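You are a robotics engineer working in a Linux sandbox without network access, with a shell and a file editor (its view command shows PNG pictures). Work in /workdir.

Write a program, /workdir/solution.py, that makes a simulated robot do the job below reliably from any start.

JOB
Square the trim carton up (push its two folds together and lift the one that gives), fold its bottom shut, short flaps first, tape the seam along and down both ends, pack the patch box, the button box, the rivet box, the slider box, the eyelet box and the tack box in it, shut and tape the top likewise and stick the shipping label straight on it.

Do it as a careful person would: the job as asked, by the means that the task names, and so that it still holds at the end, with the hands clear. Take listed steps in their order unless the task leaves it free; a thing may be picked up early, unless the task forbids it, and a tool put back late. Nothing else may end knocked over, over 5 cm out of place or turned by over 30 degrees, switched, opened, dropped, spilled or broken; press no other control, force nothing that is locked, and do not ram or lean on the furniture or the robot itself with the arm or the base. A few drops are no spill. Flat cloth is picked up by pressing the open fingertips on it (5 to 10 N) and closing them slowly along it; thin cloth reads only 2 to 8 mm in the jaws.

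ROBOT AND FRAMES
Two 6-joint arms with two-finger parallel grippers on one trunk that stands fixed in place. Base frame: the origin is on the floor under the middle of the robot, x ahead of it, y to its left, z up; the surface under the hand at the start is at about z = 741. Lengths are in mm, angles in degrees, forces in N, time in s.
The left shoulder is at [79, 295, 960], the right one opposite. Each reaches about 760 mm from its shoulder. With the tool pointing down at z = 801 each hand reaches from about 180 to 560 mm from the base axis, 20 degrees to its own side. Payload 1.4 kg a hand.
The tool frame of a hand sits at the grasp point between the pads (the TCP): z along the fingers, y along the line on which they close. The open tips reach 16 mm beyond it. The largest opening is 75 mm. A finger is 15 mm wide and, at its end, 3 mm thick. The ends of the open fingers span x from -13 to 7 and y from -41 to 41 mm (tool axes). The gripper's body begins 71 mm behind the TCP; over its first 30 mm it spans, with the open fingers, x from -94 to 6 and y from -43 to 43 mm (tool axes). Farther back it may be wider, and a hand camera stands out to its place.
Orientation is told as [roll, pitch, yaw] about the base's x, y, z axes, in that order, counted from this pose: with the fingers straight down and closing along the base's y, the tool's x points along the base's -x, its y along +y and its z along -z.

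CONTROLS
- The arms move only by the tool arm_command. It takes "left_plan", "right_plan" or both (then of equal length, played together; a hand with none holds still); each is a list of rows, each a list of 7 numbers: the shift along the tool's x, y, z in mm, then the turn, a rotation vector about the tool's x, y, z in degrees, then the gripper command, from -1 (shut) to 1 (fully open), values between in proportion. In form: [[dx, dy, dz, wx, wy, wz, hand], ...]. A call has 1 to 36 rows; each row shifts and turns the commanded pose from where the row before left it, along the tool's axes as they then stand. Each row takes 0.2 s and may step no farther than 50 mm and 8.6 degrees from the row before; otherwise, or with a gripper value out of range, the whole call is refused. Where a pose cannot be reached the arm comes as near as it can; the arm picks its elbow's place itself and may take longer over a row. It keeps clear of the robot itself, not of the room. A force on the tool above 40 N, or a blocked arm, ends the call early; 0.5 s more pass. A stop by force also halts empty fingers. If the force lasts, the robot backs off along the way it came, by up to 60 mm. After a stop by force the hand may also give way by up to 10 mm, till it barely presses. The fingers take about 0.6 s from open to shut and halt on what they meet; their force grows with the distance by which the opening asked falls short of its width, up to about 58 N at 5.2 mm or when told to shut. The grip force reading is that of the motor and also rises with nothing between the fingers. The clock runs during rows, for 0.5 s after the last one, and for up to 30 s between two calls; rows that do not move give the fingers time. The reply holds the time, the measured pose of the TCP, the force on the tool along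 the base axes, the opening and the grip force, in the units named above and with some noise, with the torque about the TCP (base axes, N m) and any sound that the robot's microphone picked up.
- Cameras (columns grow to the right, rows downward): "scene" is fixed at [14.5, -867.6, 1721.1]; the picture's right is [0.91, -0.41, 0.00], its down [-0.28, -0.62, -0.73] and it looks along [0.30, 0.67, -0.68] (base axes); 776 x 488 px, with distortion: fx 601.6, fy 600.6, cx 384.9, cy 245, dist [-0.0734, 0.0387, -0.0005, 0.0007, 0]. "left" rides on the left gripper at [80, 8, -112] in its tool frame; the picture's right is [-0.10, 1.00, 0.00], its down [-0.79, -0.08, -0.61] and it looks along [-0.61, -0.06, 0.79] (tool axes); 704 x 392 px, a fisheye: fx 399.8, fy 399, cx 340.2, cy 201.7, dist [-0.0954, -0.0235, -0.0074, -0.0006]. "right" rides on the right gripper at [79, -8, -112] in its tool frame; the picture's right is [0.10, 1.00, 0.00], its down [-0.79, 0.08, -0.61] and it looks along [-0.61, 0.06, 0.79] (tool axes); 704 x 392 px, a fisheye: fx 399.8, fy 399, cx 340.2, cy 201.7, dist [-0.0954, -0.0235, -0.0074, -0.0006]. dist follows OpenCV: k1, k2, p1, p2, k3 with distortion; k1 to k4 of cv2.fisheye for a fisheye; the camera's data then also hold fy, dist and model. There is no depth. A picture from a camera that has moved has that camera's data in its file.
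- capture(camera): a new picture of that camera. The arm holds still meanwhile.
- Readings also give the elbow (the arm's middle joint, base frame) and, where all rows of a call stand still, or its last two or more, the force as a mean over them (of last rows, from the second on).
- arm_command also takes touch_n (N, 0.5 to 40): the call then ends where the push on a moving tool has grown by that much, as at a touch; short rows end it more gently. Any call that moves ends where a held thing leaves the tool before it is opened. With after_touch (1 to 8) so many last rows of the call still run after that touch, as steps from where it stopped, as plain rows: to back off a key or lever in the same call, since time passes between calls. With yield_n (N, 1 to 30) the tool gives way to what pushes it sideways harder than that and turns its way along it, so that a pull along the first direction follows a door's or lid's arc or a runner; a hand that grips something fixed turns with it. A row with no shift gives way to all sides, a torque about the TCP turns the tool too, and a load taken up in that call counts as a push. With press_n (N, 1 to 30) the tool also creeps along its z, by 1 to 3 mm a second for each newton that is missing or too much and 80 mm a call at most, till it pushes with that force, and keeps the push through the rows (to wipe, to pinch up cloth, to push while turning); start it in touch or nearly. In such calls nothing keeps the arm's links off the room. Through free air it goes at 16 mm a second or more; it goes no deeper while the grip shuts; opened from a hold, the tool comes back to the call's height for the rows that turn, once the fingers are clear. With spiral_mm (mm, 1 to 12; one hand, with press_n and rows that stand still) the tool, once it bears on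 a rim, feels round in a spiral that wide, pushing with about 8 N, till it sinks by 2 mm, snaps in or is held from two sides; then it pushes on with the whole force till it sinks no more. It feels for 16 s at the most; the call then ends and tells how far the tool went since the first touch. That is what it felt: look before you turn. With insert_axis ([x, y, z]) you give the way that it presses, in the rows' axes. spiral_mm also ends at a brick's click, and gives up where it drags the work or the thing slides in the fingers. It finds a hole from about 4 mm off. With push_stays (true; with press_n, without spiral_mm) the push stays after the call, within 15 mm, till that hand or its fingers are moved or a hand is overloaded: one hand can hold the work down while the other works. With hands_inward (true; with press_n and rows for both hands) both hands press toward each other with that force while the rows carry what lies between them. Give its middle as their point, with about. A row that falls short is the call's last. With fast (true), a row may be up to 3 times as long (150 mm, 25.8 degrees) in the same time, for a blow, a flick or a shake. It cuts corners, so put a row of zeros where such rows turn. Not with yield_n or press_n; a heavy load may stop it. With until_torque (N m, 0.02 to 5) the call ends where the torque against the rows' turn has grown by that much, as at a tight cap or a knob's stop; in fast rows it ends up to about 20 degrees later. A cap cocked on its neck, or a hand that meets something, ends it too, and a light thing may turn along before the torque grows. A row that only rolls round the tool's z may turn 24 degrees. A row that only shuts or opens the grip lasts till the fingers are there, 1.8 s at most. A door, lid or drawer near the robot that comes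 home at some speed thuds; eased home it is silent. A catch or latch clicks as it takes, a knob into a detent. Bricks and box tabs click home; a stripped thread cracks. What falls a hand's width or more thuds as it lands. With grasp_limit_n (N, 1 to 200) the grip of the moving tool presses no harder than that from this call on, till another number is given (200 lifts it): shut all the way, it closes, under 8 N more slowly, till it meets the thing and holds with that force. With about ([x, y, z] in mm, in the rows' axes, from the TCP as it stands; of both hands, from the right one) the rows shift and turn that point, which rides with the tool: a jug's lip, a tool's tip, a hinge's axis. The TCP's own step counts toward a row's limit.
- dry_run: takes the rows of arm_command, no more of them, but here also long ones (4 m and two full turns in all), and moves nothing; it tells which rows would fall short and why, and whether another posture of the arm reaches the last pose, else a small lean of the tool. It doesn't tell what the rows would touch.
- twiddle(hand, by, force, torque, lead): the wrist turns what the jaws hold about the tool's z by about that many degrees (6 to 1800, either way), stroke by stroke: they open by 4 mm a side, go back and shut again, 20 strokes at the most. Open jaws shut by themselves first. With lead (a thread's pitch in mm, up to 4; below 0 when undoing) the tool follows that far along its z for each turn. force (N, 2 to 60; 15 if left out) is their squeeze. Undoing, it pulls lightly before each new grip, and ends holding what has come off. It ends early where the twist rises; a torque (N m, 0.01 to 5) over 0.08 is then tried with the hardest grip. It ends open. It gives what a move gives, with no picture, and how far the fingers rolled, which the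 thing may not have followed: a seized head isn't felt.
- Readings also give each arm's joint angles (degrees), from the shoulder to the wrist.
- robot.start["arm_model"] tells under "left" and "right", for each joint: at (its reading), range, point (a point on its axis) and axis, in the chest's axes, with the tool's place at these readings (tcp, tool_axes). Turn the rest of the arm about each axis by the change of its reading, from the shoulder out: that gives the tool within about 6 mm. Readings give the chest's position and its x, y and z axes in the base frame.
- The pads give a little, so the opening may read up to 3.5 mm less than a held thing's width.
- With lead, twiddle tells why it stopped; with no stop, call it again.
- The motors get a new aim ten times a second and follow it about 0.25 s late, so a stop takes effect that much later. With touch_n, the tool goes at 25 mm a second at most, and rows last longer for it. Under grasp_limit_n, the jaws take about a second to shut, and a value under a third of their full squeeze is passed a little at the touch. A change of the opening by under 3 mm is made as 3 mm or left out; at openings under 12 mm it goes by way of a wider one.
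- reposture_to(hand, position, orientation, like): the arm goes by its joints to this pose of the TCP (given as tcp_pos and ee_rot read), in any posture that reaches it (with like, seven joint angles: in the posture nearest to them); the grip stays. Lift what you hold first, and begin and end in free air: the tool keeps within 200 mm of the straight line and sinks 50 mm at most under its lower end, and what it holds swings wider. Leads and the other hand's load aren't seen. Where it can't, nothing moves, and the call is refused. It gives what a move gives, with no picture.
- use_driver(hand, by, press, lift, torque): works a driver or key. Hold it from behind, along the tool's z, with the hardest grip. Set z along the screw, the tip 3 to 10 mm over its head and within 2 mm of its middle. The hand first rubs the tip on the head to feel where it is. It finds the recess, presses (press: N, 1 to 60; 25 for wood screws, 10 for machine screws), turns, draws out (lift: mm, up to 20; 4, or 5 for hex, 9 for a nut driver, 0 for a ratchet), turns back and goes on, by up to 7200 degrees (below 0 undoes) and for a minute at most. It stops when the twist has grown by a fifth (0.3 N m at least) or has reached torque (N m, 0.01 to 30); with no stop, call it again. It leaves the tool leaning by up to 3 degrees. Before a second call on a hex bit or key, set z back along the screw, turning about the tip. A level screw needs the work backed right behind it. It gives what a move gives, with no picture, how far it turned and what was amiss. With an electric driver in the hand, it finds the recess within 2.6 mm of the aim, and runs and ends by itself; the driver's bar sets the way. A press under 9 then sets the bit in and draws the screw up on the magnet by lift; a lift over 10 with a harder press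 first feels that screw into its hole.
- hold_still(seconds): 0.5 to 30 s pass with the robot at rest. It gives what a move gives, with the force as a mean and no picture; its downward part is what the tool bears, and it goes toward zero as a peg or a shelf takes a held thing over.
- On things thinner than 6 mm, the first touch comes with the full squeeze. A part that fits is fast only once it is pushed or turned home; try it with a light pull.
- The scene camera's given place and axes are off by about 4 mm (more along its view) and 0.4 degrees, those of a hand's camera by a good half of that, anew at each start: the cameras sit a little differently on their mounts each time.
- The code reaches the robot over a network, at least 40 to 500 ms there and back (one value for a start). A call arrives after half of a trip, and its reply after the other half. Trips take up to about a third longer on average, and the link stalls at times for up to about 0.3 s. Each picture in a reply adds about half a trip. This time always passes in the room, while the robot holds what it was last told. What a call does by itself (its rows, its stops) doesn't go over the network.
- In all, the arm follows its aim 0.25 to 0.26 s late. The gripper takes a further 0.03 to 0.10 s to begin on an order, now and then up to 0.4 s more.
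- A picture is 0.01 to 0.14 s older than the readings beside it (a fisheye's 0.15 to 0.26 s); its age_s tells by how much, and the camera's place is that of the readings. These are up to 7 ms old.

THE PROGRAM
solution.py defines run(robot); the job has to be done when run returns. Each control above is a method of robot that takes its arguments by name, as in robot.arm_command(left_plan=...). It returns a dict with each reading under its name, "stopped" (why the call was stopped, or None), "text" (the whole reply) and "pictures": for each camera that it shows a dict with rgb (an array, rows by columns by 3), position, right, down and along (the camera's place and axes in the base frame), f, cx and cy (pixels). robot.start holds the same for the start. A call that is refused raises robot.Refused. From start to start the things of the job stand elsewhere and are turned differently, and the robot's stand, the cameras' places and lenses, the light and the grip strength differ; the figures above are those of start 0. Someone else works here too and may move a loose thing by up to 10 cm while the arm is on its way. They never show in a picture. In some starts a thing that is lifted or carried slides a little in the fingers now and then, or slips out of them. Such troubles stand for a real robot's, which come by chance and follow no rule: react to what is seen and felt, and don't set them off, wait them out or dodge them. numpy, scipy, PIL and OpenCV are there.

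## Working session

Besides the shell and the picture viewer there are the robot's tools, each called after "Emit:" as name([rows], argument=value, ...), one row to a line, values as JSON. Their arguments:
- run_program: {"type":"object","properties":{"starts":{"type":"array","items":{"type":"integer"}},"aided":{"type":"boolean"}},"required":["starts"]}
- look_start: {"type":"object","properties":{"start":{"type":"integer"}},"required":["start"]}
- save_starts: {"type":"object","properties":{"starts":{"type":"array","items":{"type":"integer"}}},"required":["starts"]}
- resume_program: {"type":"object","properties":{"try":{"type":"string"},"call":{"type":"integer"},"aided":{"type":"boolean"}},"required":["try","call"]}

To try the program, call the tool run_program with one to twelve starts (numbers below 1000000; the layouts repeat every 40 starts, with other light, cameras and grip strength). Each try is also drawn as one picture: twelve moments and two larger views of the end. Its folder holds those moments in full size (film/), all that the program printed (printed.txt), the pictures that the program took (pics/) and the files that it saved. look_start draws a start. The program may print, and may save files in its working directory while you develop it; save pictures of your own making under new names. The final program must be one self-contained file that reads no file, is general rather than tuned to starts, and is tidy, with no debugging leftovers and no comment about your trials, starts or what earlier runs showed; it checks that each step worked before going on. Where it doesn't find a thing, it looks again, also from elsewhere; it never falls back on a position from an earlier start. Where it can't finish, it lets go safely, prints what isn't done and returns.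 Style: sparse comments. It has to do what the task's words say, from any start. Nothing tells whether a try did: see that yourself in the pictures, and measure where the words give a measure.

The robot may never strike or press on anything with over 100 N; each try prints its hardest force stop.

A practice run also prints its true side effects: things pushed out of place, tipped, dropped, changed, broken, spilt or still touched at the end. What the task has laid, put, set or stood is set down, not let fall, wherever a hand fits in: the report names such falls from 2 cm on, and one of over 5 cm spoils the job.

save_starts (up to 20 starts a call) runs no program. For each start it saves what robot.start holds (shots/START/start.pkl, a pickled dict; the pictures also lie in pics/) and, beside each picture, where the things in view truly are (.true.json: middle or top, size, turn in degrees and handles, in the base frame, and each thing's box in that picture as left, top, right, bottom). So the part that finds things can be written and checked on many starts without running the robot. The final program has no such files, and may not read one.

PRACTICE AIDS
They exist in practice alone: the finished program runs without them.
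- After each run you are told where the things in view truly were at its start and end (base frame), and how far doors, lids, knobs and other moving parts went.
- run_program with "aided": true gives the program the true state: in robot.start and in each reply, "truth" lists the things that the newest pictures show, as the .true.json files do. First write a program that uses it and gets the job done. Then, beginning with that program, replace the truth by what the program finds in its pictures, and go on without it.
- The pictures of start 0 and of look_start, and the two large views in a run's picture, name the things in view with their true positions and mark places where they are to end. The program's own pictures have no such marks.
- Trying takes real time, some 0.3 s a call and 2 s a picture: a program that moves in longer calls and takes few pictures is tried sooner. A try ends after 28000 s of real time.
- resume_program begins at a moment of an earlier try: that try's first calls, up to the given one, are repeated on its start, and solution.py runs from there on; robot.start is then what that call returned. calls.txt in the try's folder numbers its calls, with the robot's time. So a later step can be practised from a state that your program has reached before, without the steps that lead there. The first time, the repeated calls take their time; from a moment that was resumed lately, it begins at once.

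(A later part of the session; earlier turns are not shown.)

```bash
cd /workdir && cat src/b_shapes.py src/c_calib.py src/e_grips.py
```

```text
# ---------------------------------------------------------------- the things' shapes

LONG, SHORT, FLAP, BOARD = 121.5, 86.5, 84.0, 1.75
HINGE = (50.5, 47.0, 50.5, 47.0)
BOXES = {"patch box": V(68, 50, 36), "button box": V(65, 45, 34), "rivet box": V(60, 42, 30),
         "slider box": V(60, 42, 30), "eyelet box": V(55, 40, 28), "tack box": V(55, 40, 28)}
LABEL, FEEDER_TOP = V(76, 44), 815.0
GUN_HEIGHT, ROLLER = 769.0, V(173, -36, 0)


def upright(yaw):
    """A carton's axes with the worked end on top; at yaw 0 the seam runs along y."""
    return rz(yaw) @ np.column_stack([EY, -EX, EZ])


def lying(yaw):
    """A carton's axes with the worked end toward the robot."""
    return rz(yaw) @ np.column_stack([EY, -EZ, -EX])


def heading(v):
    return math.degrees(math.atan2(v[1], v[0]))


class Carton:
    """R's columns run along the seam, across it and toward the end being worked on.

    Walls 0 to 3 face -R[:, 1], R[:, 0], R[:, 1] and -R[:, 0]; flaps 0 to 3 are theirs at that end, 4 to 7 at the other.
    """

    def __init__(self, centre, R, shear=90.0, flaps=(0,) * 8):
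        self.centre, self.R, self.shear, self.flaps = np.array(centre, float), R, shear, np.array(flaps, float)
        self.seam, self.across, self.end = R.T
        self.yaw = heading(rz(-90) @ self.seam)

    def panels(self):
        """Centre, axes and half sizes of the four walls and eight flaps."""
        slant = self.seam * cos(self.shear) + self.across * sin(self.shear)
        walls, flaps = [], [None] * 8
        for i, (out, run, half) in enumerate(((-SHORT * slant, self.seam, LONG), (LONG * self.seam, slant, SHORT),
                                              (SHORT * slant, -self.seam, LONG), (-LONG * self.seam, -slant, SHORT))):
            inward = np.cross(self.end, run)
            walls.append(block(self.centre + out, (half, HINGE[i], BOARD), np.column_stack([run, self.end, inward])))
            for k, way in ((i, self.end), (i + 4, -self.end)):
                up = way * cos(self.flaps[k]) + inward * sin(self.flaps[k])
                flaps[k] = block(self.centre + out + way * HINGE[i] + up * FLAP / 2, (half - 3, FLAP / 2, BOARD),
                                 np.column_stack([run, up, np.cross(run, up)]))
        return walls + flaps

    def rested(self, place, R, lift=0.0):
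        """The same carton, set on the table elsewhere."""
        moved = Carton(V(*place[:2], 0), R, self.shear, self.flaps)
        moved.centre[2] = TABLE + 1 + lift - min(c[2] - np.abs(T[2]) @ half for c, T, half in moved.panels())
        return moved

    def other_end(self):
        return Carton(self.centre, self.R @ np.diag([1, -1, -1]), 180 - self.shear, self.flaps[[6, 5, 4, 7, 2, 1, 0, 3]])

    def hinge(self, i):
        """The middle of a flap's crease on the standing carton, and the way out of its wall."""
        centre, R, _ = self.panels()[i]
        return centre + EZ * HINGE[i], -R[:, 2]

    def top(self):
        return self.centre + EZ * (HINGE[0] + BOARD)


def box_at(name, x, y, yaw):
    return block((x, y, TABLE + BOXES[name][2] / 2), BOXES[name] / 2, rz(yaw))


def gun_blocks(origin, R):
    """The gun's origin lies 65 mm ahead of the middle of its handle; R's columns run ahead, toward the roll and up."""
    return [block(origin + R @ V(*at), half, R) for at, half in
            (((-62, 0, 0), (63, 12, 16)), ((61, 28, 0), (56, 56, 29)), ((140, -15, 0), (43, 32, 29)))]


def feeder_block(label):
    """The label's R has its first column along its short side, pointing off the feeder."""
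    centre, R = label
    return block(V(*centre[:2], TABLE + 37) - R[:, 0] * 46, (70, 57, 38), R)


def footprint(blocks):
    """The corners of level blocks, halfway up."""
    return np.array([centre + R @ (half * V(i, j, 0)) for centre, R, half in blocks for i in (1, -1) for j in (1, -1)])


def distance(points, blocks):
    return min((np.linalg.norm(np.maximum(np.abs((np.asarray(points) - centre) @ R) - half, 0), axis=1).min()
                for centre, R, half in blocks), default=999)


# ---------------------------------------------------------------- self-calibration

# For each arm: joint zeros, shift of its base, shift and turn of its camera; and how far each may be off.
SPREAD = V(0.4, 0.5, 0.5, 4, 2.5, 4, 2, 2, 2, 2.4, 2.4, 2.4, 0.25, 0.25, 0.25)


def soften(r):
    """Residuals whose squares grow only slowly for outliers."""
    return np.sign(r) * np.sqrt(np.log1p(r * r))


def finger_mask(cam):
    """True where a hand camera sees past its own fingers, open or shut."""
    mask = np.hypot(*(np.mgrid[:cam.h, :cam.w][::-1] - cam.c[:, None, None])) < 0.86 * cam.f[0]
    mask = mask.astype(np.uint8)
    outline = [(90, 392), (90, 300), (225, 135), (275, 135), (275, 310), (415, 310), (415, 125), (470, 125), (615, 295), (615, 392)]
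    return cv2.fillPoly(mask, [np.array(outline)], 0)


def keypoints(cam):
    grey = cv2.cvtColor(cam.rgb, cv2.COLOR_RGB2GRAY)
    points, words = cv2.SIFT_create(contrastThreshold=0.025).detectAndCompute(grey, finger_mask(cam))
    if len(points) < 2:
        return np.zeros((2, 3)), np.zeros((2, 128))
    return cam.rays([k.pt for k in points]) @ cam.R, np.sqrt(words / words.sum(1, keepdims=True))


def ray_misses(places, turns, pairs):
    """By how many pixels the two rays of each matched point miss each other."""
    i, j = pairs[:, 0].astype(int), pairs[:, 1].astype(int)
    a, b = np.einsum("nij,nj->ni", turns[i], pairs[:, 2:5]), np.einsum("nij,nj->ni", turns[j], pairs[:, 5:8])
    base = places[j] - places[i]
    return 400 * (np.cross(a, b) * base).sum(1) / np.sqrt((np.cross(a, base) ** 2 + np.cross(b, base) ** 2).sum(1) + 1e-9)


def fit_errors(kin, views):
    """The arms' hidden errors, from hand pictures of the same still scene."""
    found = [keypoints(view) for view in views]
    pairs = []
    for i, (rays_i, words_i) in enumerate(found):
        for j, (rays_j, words_j) in enumerate(found[:i]):
            apart = np.sqrt(np.maximum(2 - 2 * words_i @ words_j.T, 0))
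            best, two = apart.argmin(1), np.partition(apart, 1, axis=1)
            good = np.flatnonzero((two[:, 0] < 0.72 * two[:, 1]) & (apart.argmin(0)[best] == np.arange(len(best))))
            if len(good) >= 6:
                pairs += [(i, j, *rays_i[k], *rays_j[best[k]]) for k in good[::1 + len(good) // 60]]
    if len(pairs) < 300:
        raise Failed("the hand cameras show too little to calibrate the arms")
    pairs = np.array(pairs)
    home = {s: kin[s].ik(V(400, 300 * SIGN[s], 800), R_DOWN, V(0, 40, 110, 30, 90, 0))[0] for s in SIDES}

    def errors(x):
        out = {s: e * SPREAD for s, e in zip(SIDES, x.reshape(2, -1))}
        for s, e in out.items():
            e[6:9] += kin[s].chain(home[s])[0] - kin[s].chain(home[s] + e[:6] + kin[s].sag(home[s]))[0]
        return out

    def misses(x):
        error = errors(x)
        places, turns = zip(*[camera_pose(kin[view.side], view, error[view.side]) for view in views])
        return ray_misses(np.array(places), np.array(turns), pairs)

    x = np.zeros(2 * len(SPREAD))
    for scale in (16, 5, 2, 0.8):
        x = least_squares(lambda x, scale=scale: np.r_[soften(misses(x) / scale) * 0.4, x], x, max_nfev=10).x
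    note("calibration: %d pairs, median miss %.2f px" % (len(pairs), np.median(np.abs(misses(x)))))
    return errors(x)


# ---------------------------------------------------------------- how the hands meet the things

PAD = V(-3, 0, 8)
NO_LOAD = np.zeros((0, 4))


def box_grip(box, axis, flip, lean=0, twist=0, off=0):
    """The jaws close along the box's length (axis 0) or width (axis 1)."""
    centre, R, half = box
    side = np.cross(R[:, 2], turn(R[:, 2], twist) @ R[:, axis] * flip)
    H = axes(-R[:, 2] * cos(lean) - side * sin(lean), side)
    return centre + R[:, 2] * (half[2] - 9) + side * off - H @ PAD, H


def approach(pose, by=85, lift=65):
    return [pose, back(pose, by), raised(pose, lift)]


def holding(held, centre, R):
    """The hand's pose that brings a thing, given in the hand's frame, to a place."""
    H = R @ held[1].T
    return centre - H @ held[0], H


def in_hand(hand, centre, R):
    return hand[1].T @ (centre - hand[0]), hand[1].T @ R


def gun_grip(gun, flip):
    """Flip 1 has the camera over the handle's end; flip -1, the grip for taping, has it over the roll."""
    origin, G = gun
    tilt = 25 if flip > 0 else 20
    fingers, closing = V(sin(tilt), 0, -cos(tilt)), EY * flip
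    return origin + G @ V(-35, 0, -6), G @ np.column_stack([np.cross(closing, fingers), closing, fingers])


def gun_spheres(held):
    S = np.array([(x, 0, 0, 15) for x in range(-125, 0, 24)] + [(169, -24, z, 12) for z in (-17, 0, 17)]
                 + [(61 + 30 * cos(t), 32 + 30 * sin(t), z, 22) for t in range(0, 360, 60) for z in (-9, 9)]
                 + [(125, -10, z, 14) for z in (-16, 16)], float)
    return np.column_stack([S[:, :3] @ held[1].T + held[0], S[:, 3]])


def nip(carton):
    """A grip on the long flap that stands up on the robot's left."""
    return carton.hinge(2)[0] + carton.seam * 40 + EZ * 62, axes(-EZ * cos(40) - carton.seam * sin(40), carton.seam)


def fingertip_on_flap(carton, i, angle, radius, lean, gap, tilt, off=0):
    """The pose, and the point of the inner fingertip, that lie on flap i folded in by angle."""
    crease, out = carton.hinge(i)
    near = np.cross(EZ, out) * -np.sign(np.cross(EZ, out)[0])
    fingers, inward = -out * sin(lean) - EZ * cos(lean), -out * cos(lean) + EZ * sin(lean)
    R = axes(fingers * cos(tilt) - near * sin(tilt), near * cos(tilt) + fingers * sin(tilt))
    tip = V(7, (gap / 2 + 1) * np.sign(R[:, 1] @ inward), 16)
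    at = crease + (EZ * cos(angle) - out * sin(angle)) * radius + (out * cos(angle) + EZ * sin(angle)) * (BOARD + off)
    return (at - R @ tip, R, opening(gap)), tip


def fingertips_astride(carton, along, gap, up=0, aside=0):
    """The pose, and the point between the fingertips, with one finger on either side of the seam."""
    R = axes(-EZ * cos(35) - carton.seam * sin(35), carton.seam)
    tip = V(7, 0, 16)
    return (carton.top() + carton.seam * along + EZ * up - carton.across * aside - R @ tip, R, opening(gap)), tip


class Squaring:
    """Fingertip poses about the flat carton, measured from the fold that stays on the table."""
    # Angle of the rising wall, and roll and pitch of the finger that leads it.
    ARC = ((30, 32, 0), (45, 18, 0), (60, 6, -5), (75, -5, -10), (90, -15, -17), (102, -24, -23), (112, -28, -28))
    OVERBEND = ((122, -25, -28), (134, -25, -28))

    def __init__(self, carton):
        self.right, self.far = -carton.seam, -carton.end
        self.pivot = V(*carton.centre[:2], TABLE + 1) + self.right * (LONG - SHORT)

    def finger(self, u, h, roll, pitch=0, point=TIP):
        R = turn(self.far, roll) @ axes(-EZ, -self.far) @ turn(EY, pitch)
        return (self.pivot + self.right * u + EZ * h - R @ point, R, SHUT), point

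    def left_fold(self, off, h=1, roll=-50):
        return self.finger(-2 * LONG - 3 - off, h, roll)

    def right_fold(self, off, h=1):
        return self.finger(2 * SHORT + off, h, 46)

    def arc(self, angle, roll, pitch):
        radius, point = (2 * SHORT + 2, V(-3, 6.5, -6)) if angle < 120 else (150, TIP)
        return self.finger(radius * cos(angle), radius * sin(angle) + 2, roll, pitch, point)

    def on_top(self, s, near, pitch, h=8):
        (p, *rest), point = self.finger(-190 if s == "left" else 90, h, -20 * SIGN[s], pitch)
        return (p - self.far * near, *rest), point

    def key_poses(self, s):
        if s == "left":
            return [pose for pose, _ in (self.left_fold(18), self.left_fold(18, 45), self.left_fold(110, 60, -58))]
        return [pose for pose, _ in (self.right_fold(20), self.right_fold(20, 45), *(self.arc(*row) for row in self.ARC + self.OVERBEND))]


class Clamp:
    """The carton held between the shut fingertips of both hands, by its end walls (axis 0) or long walls (axis 1)."""
    LEAN = 38

    def __init__(self, carton, axis, place, R):
        self.start, self.axis = carton, axis
        spin = rotvec(R @ carton.R.T)
        self.way = [carton.rested(carton.centre[:2] * (1 - f) + V(*place) * f, from_rotvec(spin * f) @ carton.R, 17)
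                    for f in np.linspace(0, 1, 10)] + [carton.rested(place, R, -8)]
        centres, _, halves = zip(*carton.panels())
        self.hub = carton.R.T @ (np.average(centres, 0, [h[0] * h[1] for h in halves]) - carton.centre) + 12 * R[2]

    def hand(self, s, carton, camera, pitch, off=0):
        """The pose, the way out of the wall and the touching point."""
        out = self.start.R[:, self.axis] * np.sign(self.start.R[1, self.axis]) * SIGN[s]
        along = unit(np.cross(out * SIGN[s], EZ)) * sin(pitch) - EZ * cos(pitch)
        out, along = (carton.R @ self.start.R.T @ v for v in (out, along))
        H = axes(along * cos(self.LEAN) - out * sin(self.LEAN), np.cross(along, out) * SIGN[s] * camera)
        tip = TIP + EY * 3 * np.sign(-H[:, 1] @ out)
        at = carton.centre + carton.R @ self.hub + out * ((LONG, SHORT)[self.axis] + BOARD + off)
        return (at - H @ tip, H, SHUT), out, tip

    def options(self, s):
        stages = [(self.start, 35), (self.start, 0), *((c, 0) for c in self.way[1::2] + self.way[-1:]), (self.way[-1], 35)]
        for how in ((camera, pitch) for camera in (-1, 1) for pitch in range(80, -51, -5)):
            yield how, [self.hand(s, carton, *how, off)[0] for carton, off in stages]
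```

```bash
cd /workdir && cat src/f_job.py
```

```text
# ---------------------------------------------------------------- the job

# Joint angles, left and right, that show the table from many sides and tell the arms' errors apart.
LOOKS = (((2, -1, 94, 75, 90, 2), (46, 2, 116, 31, 116, 22)), ((6, 29, 59, 77, 79, -35), (39, 29, 78, 53, 109, 11)),
         ((5, 40, 67, 75, 84, -85), (48, 1, 121, 12, 109, -11)), ((-14, 17, 134, -49, 57, -55), (6, 14, 129, 17, 25, 79)),
         ((-15, 16, 112, 63, 37, -49), (8, 35, 83, 46, 52, -64)), ((46, 32, 86, 61, 132, 66), (-16, 29, 123, -42, 33, 80)),
         ((33, 2, 128, 11, 111, 47), (-15, 14, 119, 6, 56, -57)), ((45, 13, 104, 2, 133, -23), (1, 12, 85, 64, 103, 31)),
         ((41, 11, 109, 46, 127, -95), (-34, 8, 84, 75, 89, -3)), ((34, -11, 96, 71, 83, -16), (34, -11, 96, 71, 83, -16)))
WATCH, ASIDE = V(*LOOKS[-1][0]), V(-25, -5, 92, 70, 90, 0)

# Angle, radius, lean, jaw gap, torque and slope of the push, as the fingertips follow a flap.
SHORT_FOLD = ((0, 68, 60, 75, 60, 75), (15, 68, 58, 75, 220, 60), (30, 68, 52, 75, 300, 45), (45, 66, 45, 75, 340, 33),
              (60, 64, 38, 75, 360, 20), (75, 62, 33, 75, 380, 10), (90, 61, 30, 75, 400, 0), (105, 60, 28, 73, 420, 0),
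              (120, 60, 26, 62, 440, 0), (135, 60, 24, 50, 400, 0), (146, 60, 22, 40, 350, 0))
LONG_FOLD = tuple((angle, 70, 50 - angle * 2 / 9, 0, 0, 45) for angle in np.arange(0, 91, 7.5))

# Across the seam and height of each box's inner lower edge, and its roll while it is set down.
# Two stacks in the middle leave the short flaps room to be bent in.
SLOTS = dict(zip(BOXES, ((-12, 0, 14), (7, 0, 4), (-15, 36, 8), (9, 34, 4), (-16, 66, 5), (10, 64, 4))))


def in_work_area(spot):
    return spot[1] < (295 if spot[0] < 470 else 250 if spot[0] < 600 else 190)


class Job:
    def __init__(self, robot):
        self.arms = Arms(robot)
        self.carton = self.gun = self.gun_home = self.gun_held = self.label = self.table = None
        self.boxes, self.aside = {}, 0.0

    # ------------------------------------------------------------ looking

    def survey(self):
        arms = self.arms
        arms.room["unknown"] = [block((500, 0, 760), (350, 700, 75)), block((760, 0, 860), (140, 400, 140))]
        views = []
        for left, right in LOOKS:
            arms.travel(left=V(*left), right=V(*right), grip=OPEN, still=2, margin=20)
            views += [arms.picture(s) for s in SIDES]
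        arms.correct(fit_errors(arms.nominal, views))
        for view in views:
            view.p, view.R = camera_pose(arms.nominal[view.side], view, arms.error[view.side])
        self.table = Table(views)
        self.expect(find_flat_carton(views))
        self.label, self.gun = find_label(views), find_gun(views)
        self.boxes = {name: find_box(views, name) for name in BOXES}
        self.aside = float(np.clip(0.35 * (self.label[0][1] + 400), -10, 45))
        del arms.room["unknown"]
        arms.room.update(feeder=[feeder_block(self.label)], gun=gun_blocks(*self.gun), leaflet=self.table.leaflet)
        self.mind_boxes()

    def expect(self, carton):
        self.carton = carton
        self.arms.room["carton"] = carton.panels()

    def watch(self, sides=SIDES):
        """Looks at the carton from above and takes over where and how it stands."""
        self.arms.travel(grip=OPEN, still=2, **{s: WATCH for s in sides})
        self.expect(fit_carton([self.arms.picture(s) for s in sides], self.carton))
        return self.carton

    def park(self, s):
        if np.abs(self.arms.aim(s) - PARK).max() > 5:
            self.arms.travel(**{s: PARK})

    def mind_boxes(self, but=None):
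        self.arms.room["boxes"] = [box for name, box in self.boxes.items() if name != but]

    # ------------------------------------------------------------ squaring and moving the carton

    def squaring_room(self, carton):
        outline = np.array([carton.centre + carton.seam * u + carton.end * v for u in range(-208, 209, 52) for v in (-135, 0, 135)])
        with self.arms.supposing(SHUT, "carton", "table"):
            near = [b for name in ("feeder", "gun", "leaflet", "boxes") for b in self.arms.room[name]]
            return min(distance(outline, near), *(self.arms.ease(s, Squaring(carton).key_poses(s)) for s in SIDES))

    def centre_flat_carton(self):
        """Drags the flat carton under two fingertips to where both hands get at its folds."""
        arms, carton = self.arms, self.carton
        places = [(x, y) for x in range(400, 309, -15) for y in range(-140, -49, 15) if self.table.holds(V((x - 70, y)))]
        goal = max((carton.rested(place, lying(yaw)) for place in places for yaw in (0, 5, -5)),
                   key=lambda c: min(self.squaring_room(c), 22) - abs(c.yaw) / 2 - abs(c.centre[0] - 400) / 20 - abs(c.centre[1] + 100) / 30)
        note("flat carton from %s %.0f to %s %.0f room %.0f" % (carton.centre, carton.yaw, goal.centre, goal.yaw, self.squaring_room(goal)))
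        if self.squaring_room(carton) > min(14, self.squaring_room(goal) - 3):
            return
        lag = {s: np.zeros(3) for s in SIDES}
        with arms.supposing(SHUT, "carton", "table"):
            how = {s: max(itertools.product((0, 35), (0, -12, -24)), key=lambda how, s=s: how[1] / 20 + min(
                15, arms.ease(s, [Squaring(at).on_top(s, *how, h)[0] for at in (carton, goal) for h in (0, 55)]))) for s in SIDES}

        def pressing(at, force, h=8):
            aims = {s: Squaring(at).on_top(s, *how[s], h) for s in SIDES}
            return {s: arms.bend(s, pose, lag[s] - EZ * force, tip) for s, (pose, tip) in aims.items()}

        arms.travel(grip=SHUT, **pressing(carton, 0, 55))
        del arms.room["carton"]
        arms.go(step=12, **pressing(carton, 8))
        for f in (0.15, 0.35, 0.55, 0.75, 0.9, 1, 1):
            at = carton.rested(carton.centre + (goal.centre - carton.centre) * f, lying(carton.yaw + (goal.yaw - carton.yaw) * f * f))
            arms.go(step=12, **pressing(at, 8))
            lag.update({s: np.clip(0.4 * lag[s] + 0.6 * arms.force(s, TIP), -7, 7) * V(1, 1, 0) for s in SIDES})
            note("drag %.1f lag %s %s" % (f, *lag.values()), self)
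        lag.update({s: np.zeros(3) for s in SIDES})
        arms.go(step=12, **pressing(goal, 0, 55))
        self.expect(goal)
        self.watch()

    def square_up(self):
        arms, carton = self.arms, self.carton
        plan = Squaring(carton)

        def finger(s, aim, push=0.0, down=0.0):
            return arms.bend(s, aim[0], plan.right * SIGN[s] * push - EZ * down, aim[1])

        def both(left, right, push, down=(6, 0), step=8):
            arms.go(left=finger("left", left, push, down[0]), right=finger("right", right, push, down[1]), step=step)
            note("both %d" % push, self, plan.pivot, plan.right)
            return norm(arms.point("left", TIP) - arms.point("right", TIP))

        arms.travel(left=plan.left_fold(18, 45)[0], right=plan.right_fold(20, 45)[0], grip=SHUT, margin=20)
        del arms.room["carton"]
        both(plan.left_fold(18), plan.right_fold(20), 0, (3, 2), 15)
        both(plan.left_fold(0), plan.right_fold(-14), 3, (6, 1))
        flat = both(plan.left_fold(0), plan.right_fold(-14, 45), 6)
        for push in range(9, 34, 3):
            if both(plan.left_fold(0), plan.right_fold(-14, 50), push, step=5) < flat - 7:
                break
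        plan.pivot += plan.right * ((arms.point("left", TIP) - plan.pivot) @ plan.right + 2 * LONG + 3)
        for row in plan.ARC:
            both(plan.left_fold(0, roll=-54), plan.arc(*row), 4.5, (6, np.interp(row[0], (30, 75, 112), (-1.5, 0, 4))))
        arms.go(left=[plan.left_fold(45, 22, -60)[0], plan.left_fold(110, 60, -58)[0]], step=25)
        arms.go(right=[finger("right", plan.arc(*row), 2.5, 8) for row in plan.OVERBEND], step=8)
        note("over", self, plan.pivot, plan.right)
        arms.go(right=arms.cmd["right"], rows=8)
        arms.go(right=[plan.arc(122, -20, -28)[0], finger("right", plan.arc(110, -20, -28), -2), finger("right", plan.arc(90, -15, -25), -4),
                       plan.finger(70, 200, -10, -25)[0]], step=14)
        self.expect(Carton(carton.centre, carton.R, 90).rested(plan.pivot - plan.right * LONG, carton.R))
        self.watch()

    def clamp(self, axis, place, R):
        """The least room that a carry leaves with the best grips of both hands, and that carry."""
        clamp = Clamp(self.carton, axis, place, R)
        with self.arms.supposing(SHUT, "carton"):
            rooms, clamp.how = zip(*(self.arms.easiest(s, clamp.options(s)) for s in SIDES))
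        note("clamp %s %s" % (np.round(rooms), clamp.how))
        return min(rooms), clamp

    def carry(self, clamp):
        arms = self.arms

        def poses(stages):
            hands = {s: [(clamp.hand(s, carton, *how, off), force) for carton, off, force in stages] for s, how in zip(SIDES, clamp.how)}
            return {s: [arms.bend(s, pose, (EZ * 0.055 - out) * force, tip) for (pose, out, tip), force in hands[s]] for s in SIDES}

        arms.travel(grip=SHUT, **{s: way[0] for s, way in poses([(clamp.start, 35, 0)]).items()})
        del arms.room["carton"]
        arms.go(step=10, **poses([(clamp.start, 0, 0), (clamp.start, 0, 10)]))
        arms.go(step=14, **poses([(carton, 0, 10) for carton in clamp.way]))
        arms.go(step=12, **poses([(clamp.way[-1], 0, 0), (clamp.way[-1], 35, 0)]))
        self.expect(self.carton.rested(clamp.way[-1].centre, clamp.way[-1].R))
        self.watch()

    def bring(self, place, R):
        """Carries the carton to a place between both hands."""
        room, clamp = self.clamp(0, place, R)
        if room < 3:
            raise Failed("the hands cannot carry the carton from where it is")
        self.carry(clamp)

    def tip_over(self, place):
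        """A quarter turn away from the robot."""
        self.bring(place, np.round(turn(EY, 90) @ self.carton.R))

    def stand_on_its_top(self):
        self.bring((425, 0), lying(0))
        self.tip_over((382, 0))

    def turn_over(self):
        if self.carton.yaw > 47:
            self.carry(self.clamp(1, (420, -25), upright(40))[1])
        self.bring((435, 0), upright(0))
        self.tip_over((415, 0))
        self.tip_over((380, 15))
        self.expect(self.carton.other_end())

    def slide(self, place, yaw):
        """Slides the open carton by a long flap."""
        arms, carton = self.arms, self.carton
        way = [carton.rested(carton.centre[:2] * (1 - f) + place * f, upright(carton.yaw * (1 - f) + yaw * f)) for f in np.linspace(0, 1, 9)]
        arms.travel(left=back(nip(carton), 75), right=ASIDE, grip=opening(45))
        arms.go(left=nip(carton), step=20)
        arms.jaws("left", SHUT, grasp_limit_n=200)
        del arms.room["carton"]
        arms.go(left=[nip(c) for c in way[1:]], step=15)
        arms.reach("left", nip(way[-1]), 2, tolerance=4)
        arms.jaws("left", opening(45))
        arms.go(left=back(arms.cmd["left"], 80))
        self.expect(way[-1])
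        self.watch()

    # ------------------------------------------------------------ folding

    def fold(self, flaps, tilts, plan, away):
        """Each hand folds one flap, pushing as much harder as the flap lags."""
        arms, carton = self.arms, self.carton
        flaps, tilts, extra = dict(zip(SIDES, flaps)), dict(zip(SIDES, tilts)), dict.fromkeys(SIDES, 0.5)
        arms.travel(grip=opening(plan[0][3]), **{s: fingertip_on_flap(carton, flaps[s], *plan[0][:4], tilts[s], 28)[0] for s in SIDES})
        del arms.room["carton"]
        for angle, radius, lean, gap, torque, slope in plan:
            aims, pushes = {}, {}
            for s in SIDES:
                out = carton.hinge(flaps[s])[1]
                pose, tip = fingertip_on_flap(carton, flaps[s], angle, radius, lean, gap, tilts[s])
                normal = -out * cos(angle - 4) - EZ * sin(angle - 4)
                force = (-out * sin(slope) - EZ * cos(slope)) * torque / (radius * sin(angle + slope)) + normal * extra[s]
                aims[s], pushes[s] = arms.bend(s, pose, force, tip), (tip, normal, force)
            arms.go(step=9, **aims)
            for s, (tip, normal, force) in pushes.items():
                extra[s] = float(np.clip(extra[s] + 0.75 * (arms.force(s, tip) - force) @ normal, 0, 13 - torque / radius))
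            note("fold %d extra %.1f %.1f" % (angle, *extra.values()), self)
        arms.go(step=12, **{s: [fingertip_on_flap(carton, flaps[s], *row[:4], tilts[s], row[4])[0] for row in away] for s in SIDES})

    def fold_short_flaps(self):
        if abs(self.carton.yaw) > 18:
            self.slide(V(390, 10), 0)
        self.fold((1, 3), (14, 14), SHORT_FOLD, ((120, 60, 26, 70, 0), (90, 61, 30, 75, 0), (60, 64, 38, 75, 0), (30, 120, 50, 75, 0)))
        self.carton.flaps[[1, 3]] = 92
        self.expect(self.carton)
        self.watch()

    def fold_long_flaps(self):
        self.slide(V(405, self.aside - 55), 50)
        self.fold((0, 2), (32, 10), LONG_FOLD, ((70, 68, 35, 0, 0), (45, 68, 35, 0, 0), (30, 80, 35, 0, 30)))
        self.carton.flaps[[0, 2]] = 48
        self.expect(self.carton)
        self.watch()
```

```bash
cd /workdir && cat src/g_tape.py src/h_boxes.py src/z_run.py
```

```text
    # ------------------------------------------------------------ the tape gun

    def take_gun(self, flip):
        arms = self.arms
        arms.travel(right=back(gun_grip(self.gun, flip), 90), grip=opening(60), still=2)
        self.gun = fit_gun([arms.picture("right")], self.gun)
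        pose = gun_grip(self.gun, flip)
        del arms.room["gun"]
        arms.reach("right", back(pose, 35), 2, 20)
        arms.reach("right", pose, 2)
        arms.jaws("right", SHUT, grasp_limit_n=200)
        self.gun_held = in_hand(pose, *self.gun)
        arms.load["right"] = gun_spheres(self.gun_held)
        arms.weight["right"] = 4.4, self.gun_held[0] + self.gun_held[1] @ V(45, 15, 0)
        arms.go(right=raised(pose, 80), step=15)
        note("gun w %.1f" % arms.width("right"))

    def put_gun(self, gun):
        arms = self.arms
        pose = holding(self.gun_held, *gun)
        arms.travel(right=raised(pose, 70), speed=0.7)
        arms.go(right=raised(pose, 3), step=12)
        arms.weight["right"] = 0.0, np.zeros(3)
        arms.go(right=pose, rows=4)
        arms.jaws("right", opening(60))
        arms.load["right"], self.gun_held = NO_LOAD, None
        arms.go(right=[back(pose, 90)] * 3)
        self.gun = fit_gun([arms.picture("right")], gun)
        arms.room["gun"] = gun_blocks(*self.gun)

    def regrip_spot(self):
        spots = itertools.product(range(270, 391, 20), range(-680, -419, 20), range(15, 76, 10))
        for x, y, yaw in sorted(spots, key=lambda spot: abs(spot[0] - 330) + abs(spot[1] + 530 - self.aside) / 2 + abs(spot[2] - 45)):
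            gun = V(x, y, GUN_HEIGHT) + rz(yaw) @ EX * 35, rz(yaw)
            corners = footprint(gun_blocks(*gun))
            if not self.table.holds(corners) or corners[:, 1].max() > self.aside - 280:
                continue
            with self.arms.supposing(opening(60), "gun", "table"):
                if (min(distance(corners, self.arms.room["feeder"]), distance(footprint(self.arms.room["feeder"]), gun_blocks(*gun))) > 22
                        and min(self.arms.ease("right", approach(gun_grip(gun, flip), 90, 80)) for flip in (1, -1)) > 8):
                    return gun
        raise Failed("there is no room to regrip the tape gun")

    def ready_gun(self):
        """Lays the gun down turned, so that it can be taken in the grip for taping."""
        spot = self.regrip_spot()
        note("regrip at %s %.0f" % (spot[0], heading(spot[1][:, 0])))
        self.take_gun(1)
        self.gun_home = self.gun
        self.put_gun(spot)

    def return_gun(self):
        self.take_gun(1)
        self.put_gun(self.gun_home)

    def tape(self):
        """Up the far end, along the seam and down the near end, while the left hand holds the flaps down."""
        arms, carton = self.arms, self.carton
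        seam, across = carton.seam, carton.across
        rest = self.gun
        self.take_gun(-1)
        roller = self.gun_held[0] + self.gun_held[1] @ ROLLER
        trim = np.zeros(3)

        def astride(along, gap, up=0, aside=0, force=0):
            pose, tip = fingertips_astride(carton, along, gap, up, aside)
            return arms.bend("left", pose, -EZ * force, tip)

        def beside(force, off=0):
            pose, tip = fingertip_on_flap(carton, 0, 90, 34, 35, 0, 30, off)
            return arms.bend("left", pose, -EZ * force, tip)

        def gun(along, up, lean, push=0, lift=0):
            ahead, roll_side = -EZ * cos(lean) - seam * sin(lean), EZ * sin(lean) - seam * cos(lean)
            G = np.column_stack([ahead, roll_side, np.cross(ahead, roll_side)])
            at = carton.top() + seam * along + EZ * up + trim
            return arms.bend("right", holding(self.gun_held, at - G @ ROLLER, G), seam * push + EZ * lift, roller)

        def roll(*rows, free=(across,)):
            for row in rows:
                arms.go(right=gun(*row), step=8)
                miss = carton.top() + seam * row[0] + EZ * row[1] - arms.point("right", roller)
                trim[:] += 0.6 * sum(axis * (miss @ axis) for axis in free)
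                note("roll %s" % (row,), self, roller=roller)

        arms.travel(left=astride(50, 72, 85), grip=opening(72))
        carton.flaps[[0, 2]] = 90
        del arms.room["carton"]
        arms.go(left=[astride(50, gap, up, 0, force) for up, gap, force in ((50, 72, 2), (35, 62, 12), (18, 52, 15), (0, 48, 17))], step=10)
        self.expect(carton)
        arms.travel(right=gun(-140, 35, -3), speed=0.7, still=2)
        note("over the seam", self, roller=roller, cams=("left",))
        arms.go(right=[gun(-175, 25, -3), gun(-175, -45, -3)], step=15)
        roll((-155, -50, -3), free=(across, EZ))
        roll((-138, -50, -3, 2), (-136, -50, -3, 5), free=(across, EZ))
        roll((-136, -30, -3, 5, 1), (-136, -12, -2, 5, 1), (-136, -6, -1, 1.5, 1), (-135, 10, 1, 1, 0), (-122, 13, 3, 1, -2),
             (-110, 12, 4, 1, -7), (-80, 12, 6, 1, -8), (-45, 12, 7, 1, -9), (-10, 12, 8, 1, -9))
        arms.go(left=[astride(60, 48, 12), astride(50, 0, 20, 52), beside(0, 12), beside(16)], step=12)
        roll((30, 12, 15, 1, -7), (65, 12, 24, 1, -7), (95, 12, 33, 1, -6), (115, 12, 40, 1, -6), (122, 12, 44, 0, -5),
             (128, 9, 45, 0, -3), (133, 0, 46, 0, -2), (134, -6, 46, -2, -2), *((134, up, 46, -6, -2) for up in (-6, -22, -38, -54)))
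        arms.go(right=[gun(*row) for row in ((134, -54, 46), (150, -54, 42), (165, -54, 35), (180, -54, 30), (175, -10, 25),
                                             (160, 70, 25), (160, 150, 15))], step=10)
        arms.go(left=beside(0, 60))
        self.put_gun(rest)
        self.watch()

    # ------------------------------------------------------------ the boxes

    def packing_grip(self, box):
        return self.arms.easiest("left", [(how, approach(box_grip(box, *how))) for how in ((1, 1, 0, 0, -10), (1, -1, 0, 0, -10))])

    def pick(self, s, name, how):
        """Picks a box up; returns its pose in the hand."""
        arms = self.arms
        self.mind_boxes()
        self.park(OTHER[s])
        arms.travel(grip=OPEN, still=2, **{s: back(box_grip(self.boxes[name], *how), 85)})
        box = self.boxes[name] = fit_box([arms.picture(s)], name, self.boxes[name])
        self.mind_boxes(name)
        pose = box_grip(box, *how)
        arms.reach(s, back(pose, 30), 3, 20)
        arms.reach(s, pose)
        arms.jaws(s, SHUT, grasp_limit_n=14)
        width = arms.jaws(s, SHUT)
        centre, R = in_hand(arms.pose(s), box[0], rz(how[3]) @ box[1])
        held = centre * V(1, 0, 1), R
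        arms.load[s] = np.array([[*held[0] + R @ ((box[2] - 14) * V(i, j, -1)), 16] for i in (1, -1) for j in (1, -1)])
        arms.go(step=20, **{s: raised(arms.cmd[s], 65)})
        note("picked %s %s w %.1f %.1f" % (name, how, width, arms.width(s)))
        del self.boxes[name]
        return held

    def plan_shift(self, name, keep_free):
        """The hand, grip and goal that move a box to a free spot, best to one from which it can be packed; or None."""
        arms, box = self.arms, self.boxes[name]
        self.mind_boxes(name)
        others = np.array([b[0][:2] for b in arms.room["boxes"]] + [(0, 0)])
        grips = [(axis, flip, lean, twist) for twist in (0, 15, -15, 30, -30) for lean in (0, 15, 25, 35, 42, 50)
                 for axis in (1, 0) for flip in (1, -1) if axis or not twist or BOXES[name][0] < 60]
        grips.sort(key=lambda how: 2 * (how[0] == 0 and BOXES[name][0] > 60) + (how[2] > 45))
        grid = [V(x, y) for x in range(270, 641, 20) for y in range(100, 561, 20)]
        grid = [p for p in grid if self.table.holds(p + V((1, 1), (1, -1), (-1, 1), (-1, -1)) * 38) and norm(p - box[0][:2]) > 30
                and distance([V(*p, TABLE + 15)], arms.room["carton"] + arms.room["leaflet"]) > 50]

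        def merit(spot):
            return min(np.linalg.norm(others - spot, axis=1).min(), 100) - abs(norm(spot - V(60, 300)) - 370) / 6 - abs(spot[1] - 380) / 20

        for s in SIDES:
            spots = sorted((p for p in grid if (not keep_free(p) if s == "left" else norm(p - V(60, -300)) < 660)), key=merit)[:-40:-2]
            for how in grips:
                if arms.ease(s, approach(box_grip(box, *how)), 5) < 6:
                    continue
                for spot in spots:
                    goals = [box_at(name, *spot, yaw) for yaw in range(0, 360, 15)]
                    rooms = [arms.ease(s, approach(box_grip(goal, *how[:3]), 70), 7) for goal in goals]
                    ranked = [(min(room, max(self.packing_grip(goal)[0], 7.5)), k) for k, (room, goal) in enumerate(zip(rooms, goals)) if room > 8]
                    if ranked:
                        note("shift %s %s %s from %s to %s room %.0f" % (name, s, how, box[0][:2], spot, max(ranked)[0]))
                        return s, how, goals[max(ranked)[1]]
        return None

    def shift_one(self, names, keep_free):
        """Moves the first of these boxes that can be moved; tells whether there was one."""
        for name in names:
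            with self.arms.supposing(OPEN):
                plan = self.plan_shift(name, keep_free)
            if plan:
                self.set_down(plan[0], name, self.pick(plan[0], name, plan[1]), plan[2])
                return True
        return False

    def neighbours(self, names):
        return [other for other, box in self.boxes.items() if other not in names
                and min(norm(box[0] - self.boxes[name][0]) for name in names) < 150]

    def set_down(self, s, name, held, goal):
        arms = self.arms
        pose = holding(held, *goal[:2])
        arms.travel(**{s: raised(pose, 65)})
        arms.reach(s, raised(pose, -2), step=20)
        arms.jaws(s, OPEN)
        arms.load[s] = NO_LOAD
        arms.go(**{s: [back(arms.cmd[s], 70)] * 3})
        self.boxes[name] = fit_box([arms.picture(s)], name, goal)
        self.mind_boxes()

    def clear_work_area(self, must=True):
        for _ in range(14):
            names = sorted((name for name, box in self.boxes.items() if in_work_area(box[0])), key=lambda name: self.boxes[name][0][0])
            if not names or not self.shift_one(names + self.neighbours(names) * must, in_work_area):
                break
        self.mind_boxes()
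        if must and names:
            raise Failed("the %s stays in the way" % names[0])

    def make_room(self):
        self.clear_work_area(must=False)
        self.centre_flat_carton()
        self.clear_work_area()

    def pack(self, name):
        arms, carton = self.arms, self.carton
        for _ in range(4):
            self.mind_boxes(name)
            with arms.supposing(OPEN):
                room, how = self.packing_grip(self.boxes[name])
            if room > 6 or not self.shift_one([name] + self.neighbours([name]), lambda spot: spot[1] < 250):
                break
        if room <= 6:
            raise Failed("the %s cannot be reached" % name)
        held = self.pick("left", name, how)
        side, height, roll = SLOTS[name]
        half, out = BOXES[name] / 2, np.sign(side)
        floor = V(*carton.centre[:2], TABLE + 4)

        def over_slot(up):
            tilt, R = turn(carton.seam, roll * out), carton.R
            R = R @ rz(180) if holding(held, floor, R)[1][:, 0] @ carton.seam < 0 else R
            return holding(held, floor + EZ * (height + up) + carton.across * side + tilt @ (carton.across * out * half[1] + EZ * half[2]), tilt @ R)

        way = [(floor + EZ * z - carton.seam * (10 + 100 * tip) + carton.across * 6,
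                axes(-EZ - (carton.seam + carton.across * 0.6) * tip, carton.seam)) for z, tip in ((240, 0.25), (160, 0), (85 + height * 0.9, 0))]
        arms.travel(left=way[0])
        arms.go(left=way[1:], step=25)
        arms.reach("left", over_slot(40), 3, tolerance=2)
        arms.reach("left", over_slot(-1))
        arms.jaws("left", opening(2 * half[1] + 7))
        arms.load["left"] = NO_LOAD
        arms.reach("left", back(over_slot(0), 28))
        arms.go(left=way[:0:-1], step=25)
        note("packed", self, cams=("left",))
        arms.go(left=way[0])

    def pack_all(self):
        self.slide(V(392, 35), -15)
        for name in BOXES:
            self.pack(name)
        self.watch()


def steps(job):
    return (("look the table over", job.survey), ("make room for the carton", job.make_room),
            ("square the carton up", job.square_up), ("stand it bottom up", job.stand_on_its_top),
            ("get the tape gun ready", job.ready_gun), ("fold the short bottom flaps", job.fold_short_flaps),
            ("fold the long bottom flaps", job.fold_long_flaps), ("tape the bottom", job.tape), ("turn the carton over", job.turn_over),
            ("pack the boxes", job.pack_all), ("fold the short top flaps", job.fold_short_flaps),
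            ("fold the long top flaps", job.fold_long_flaps), ("tape the top", job.tape), ("put the tape gun back", job.return_gun))
```

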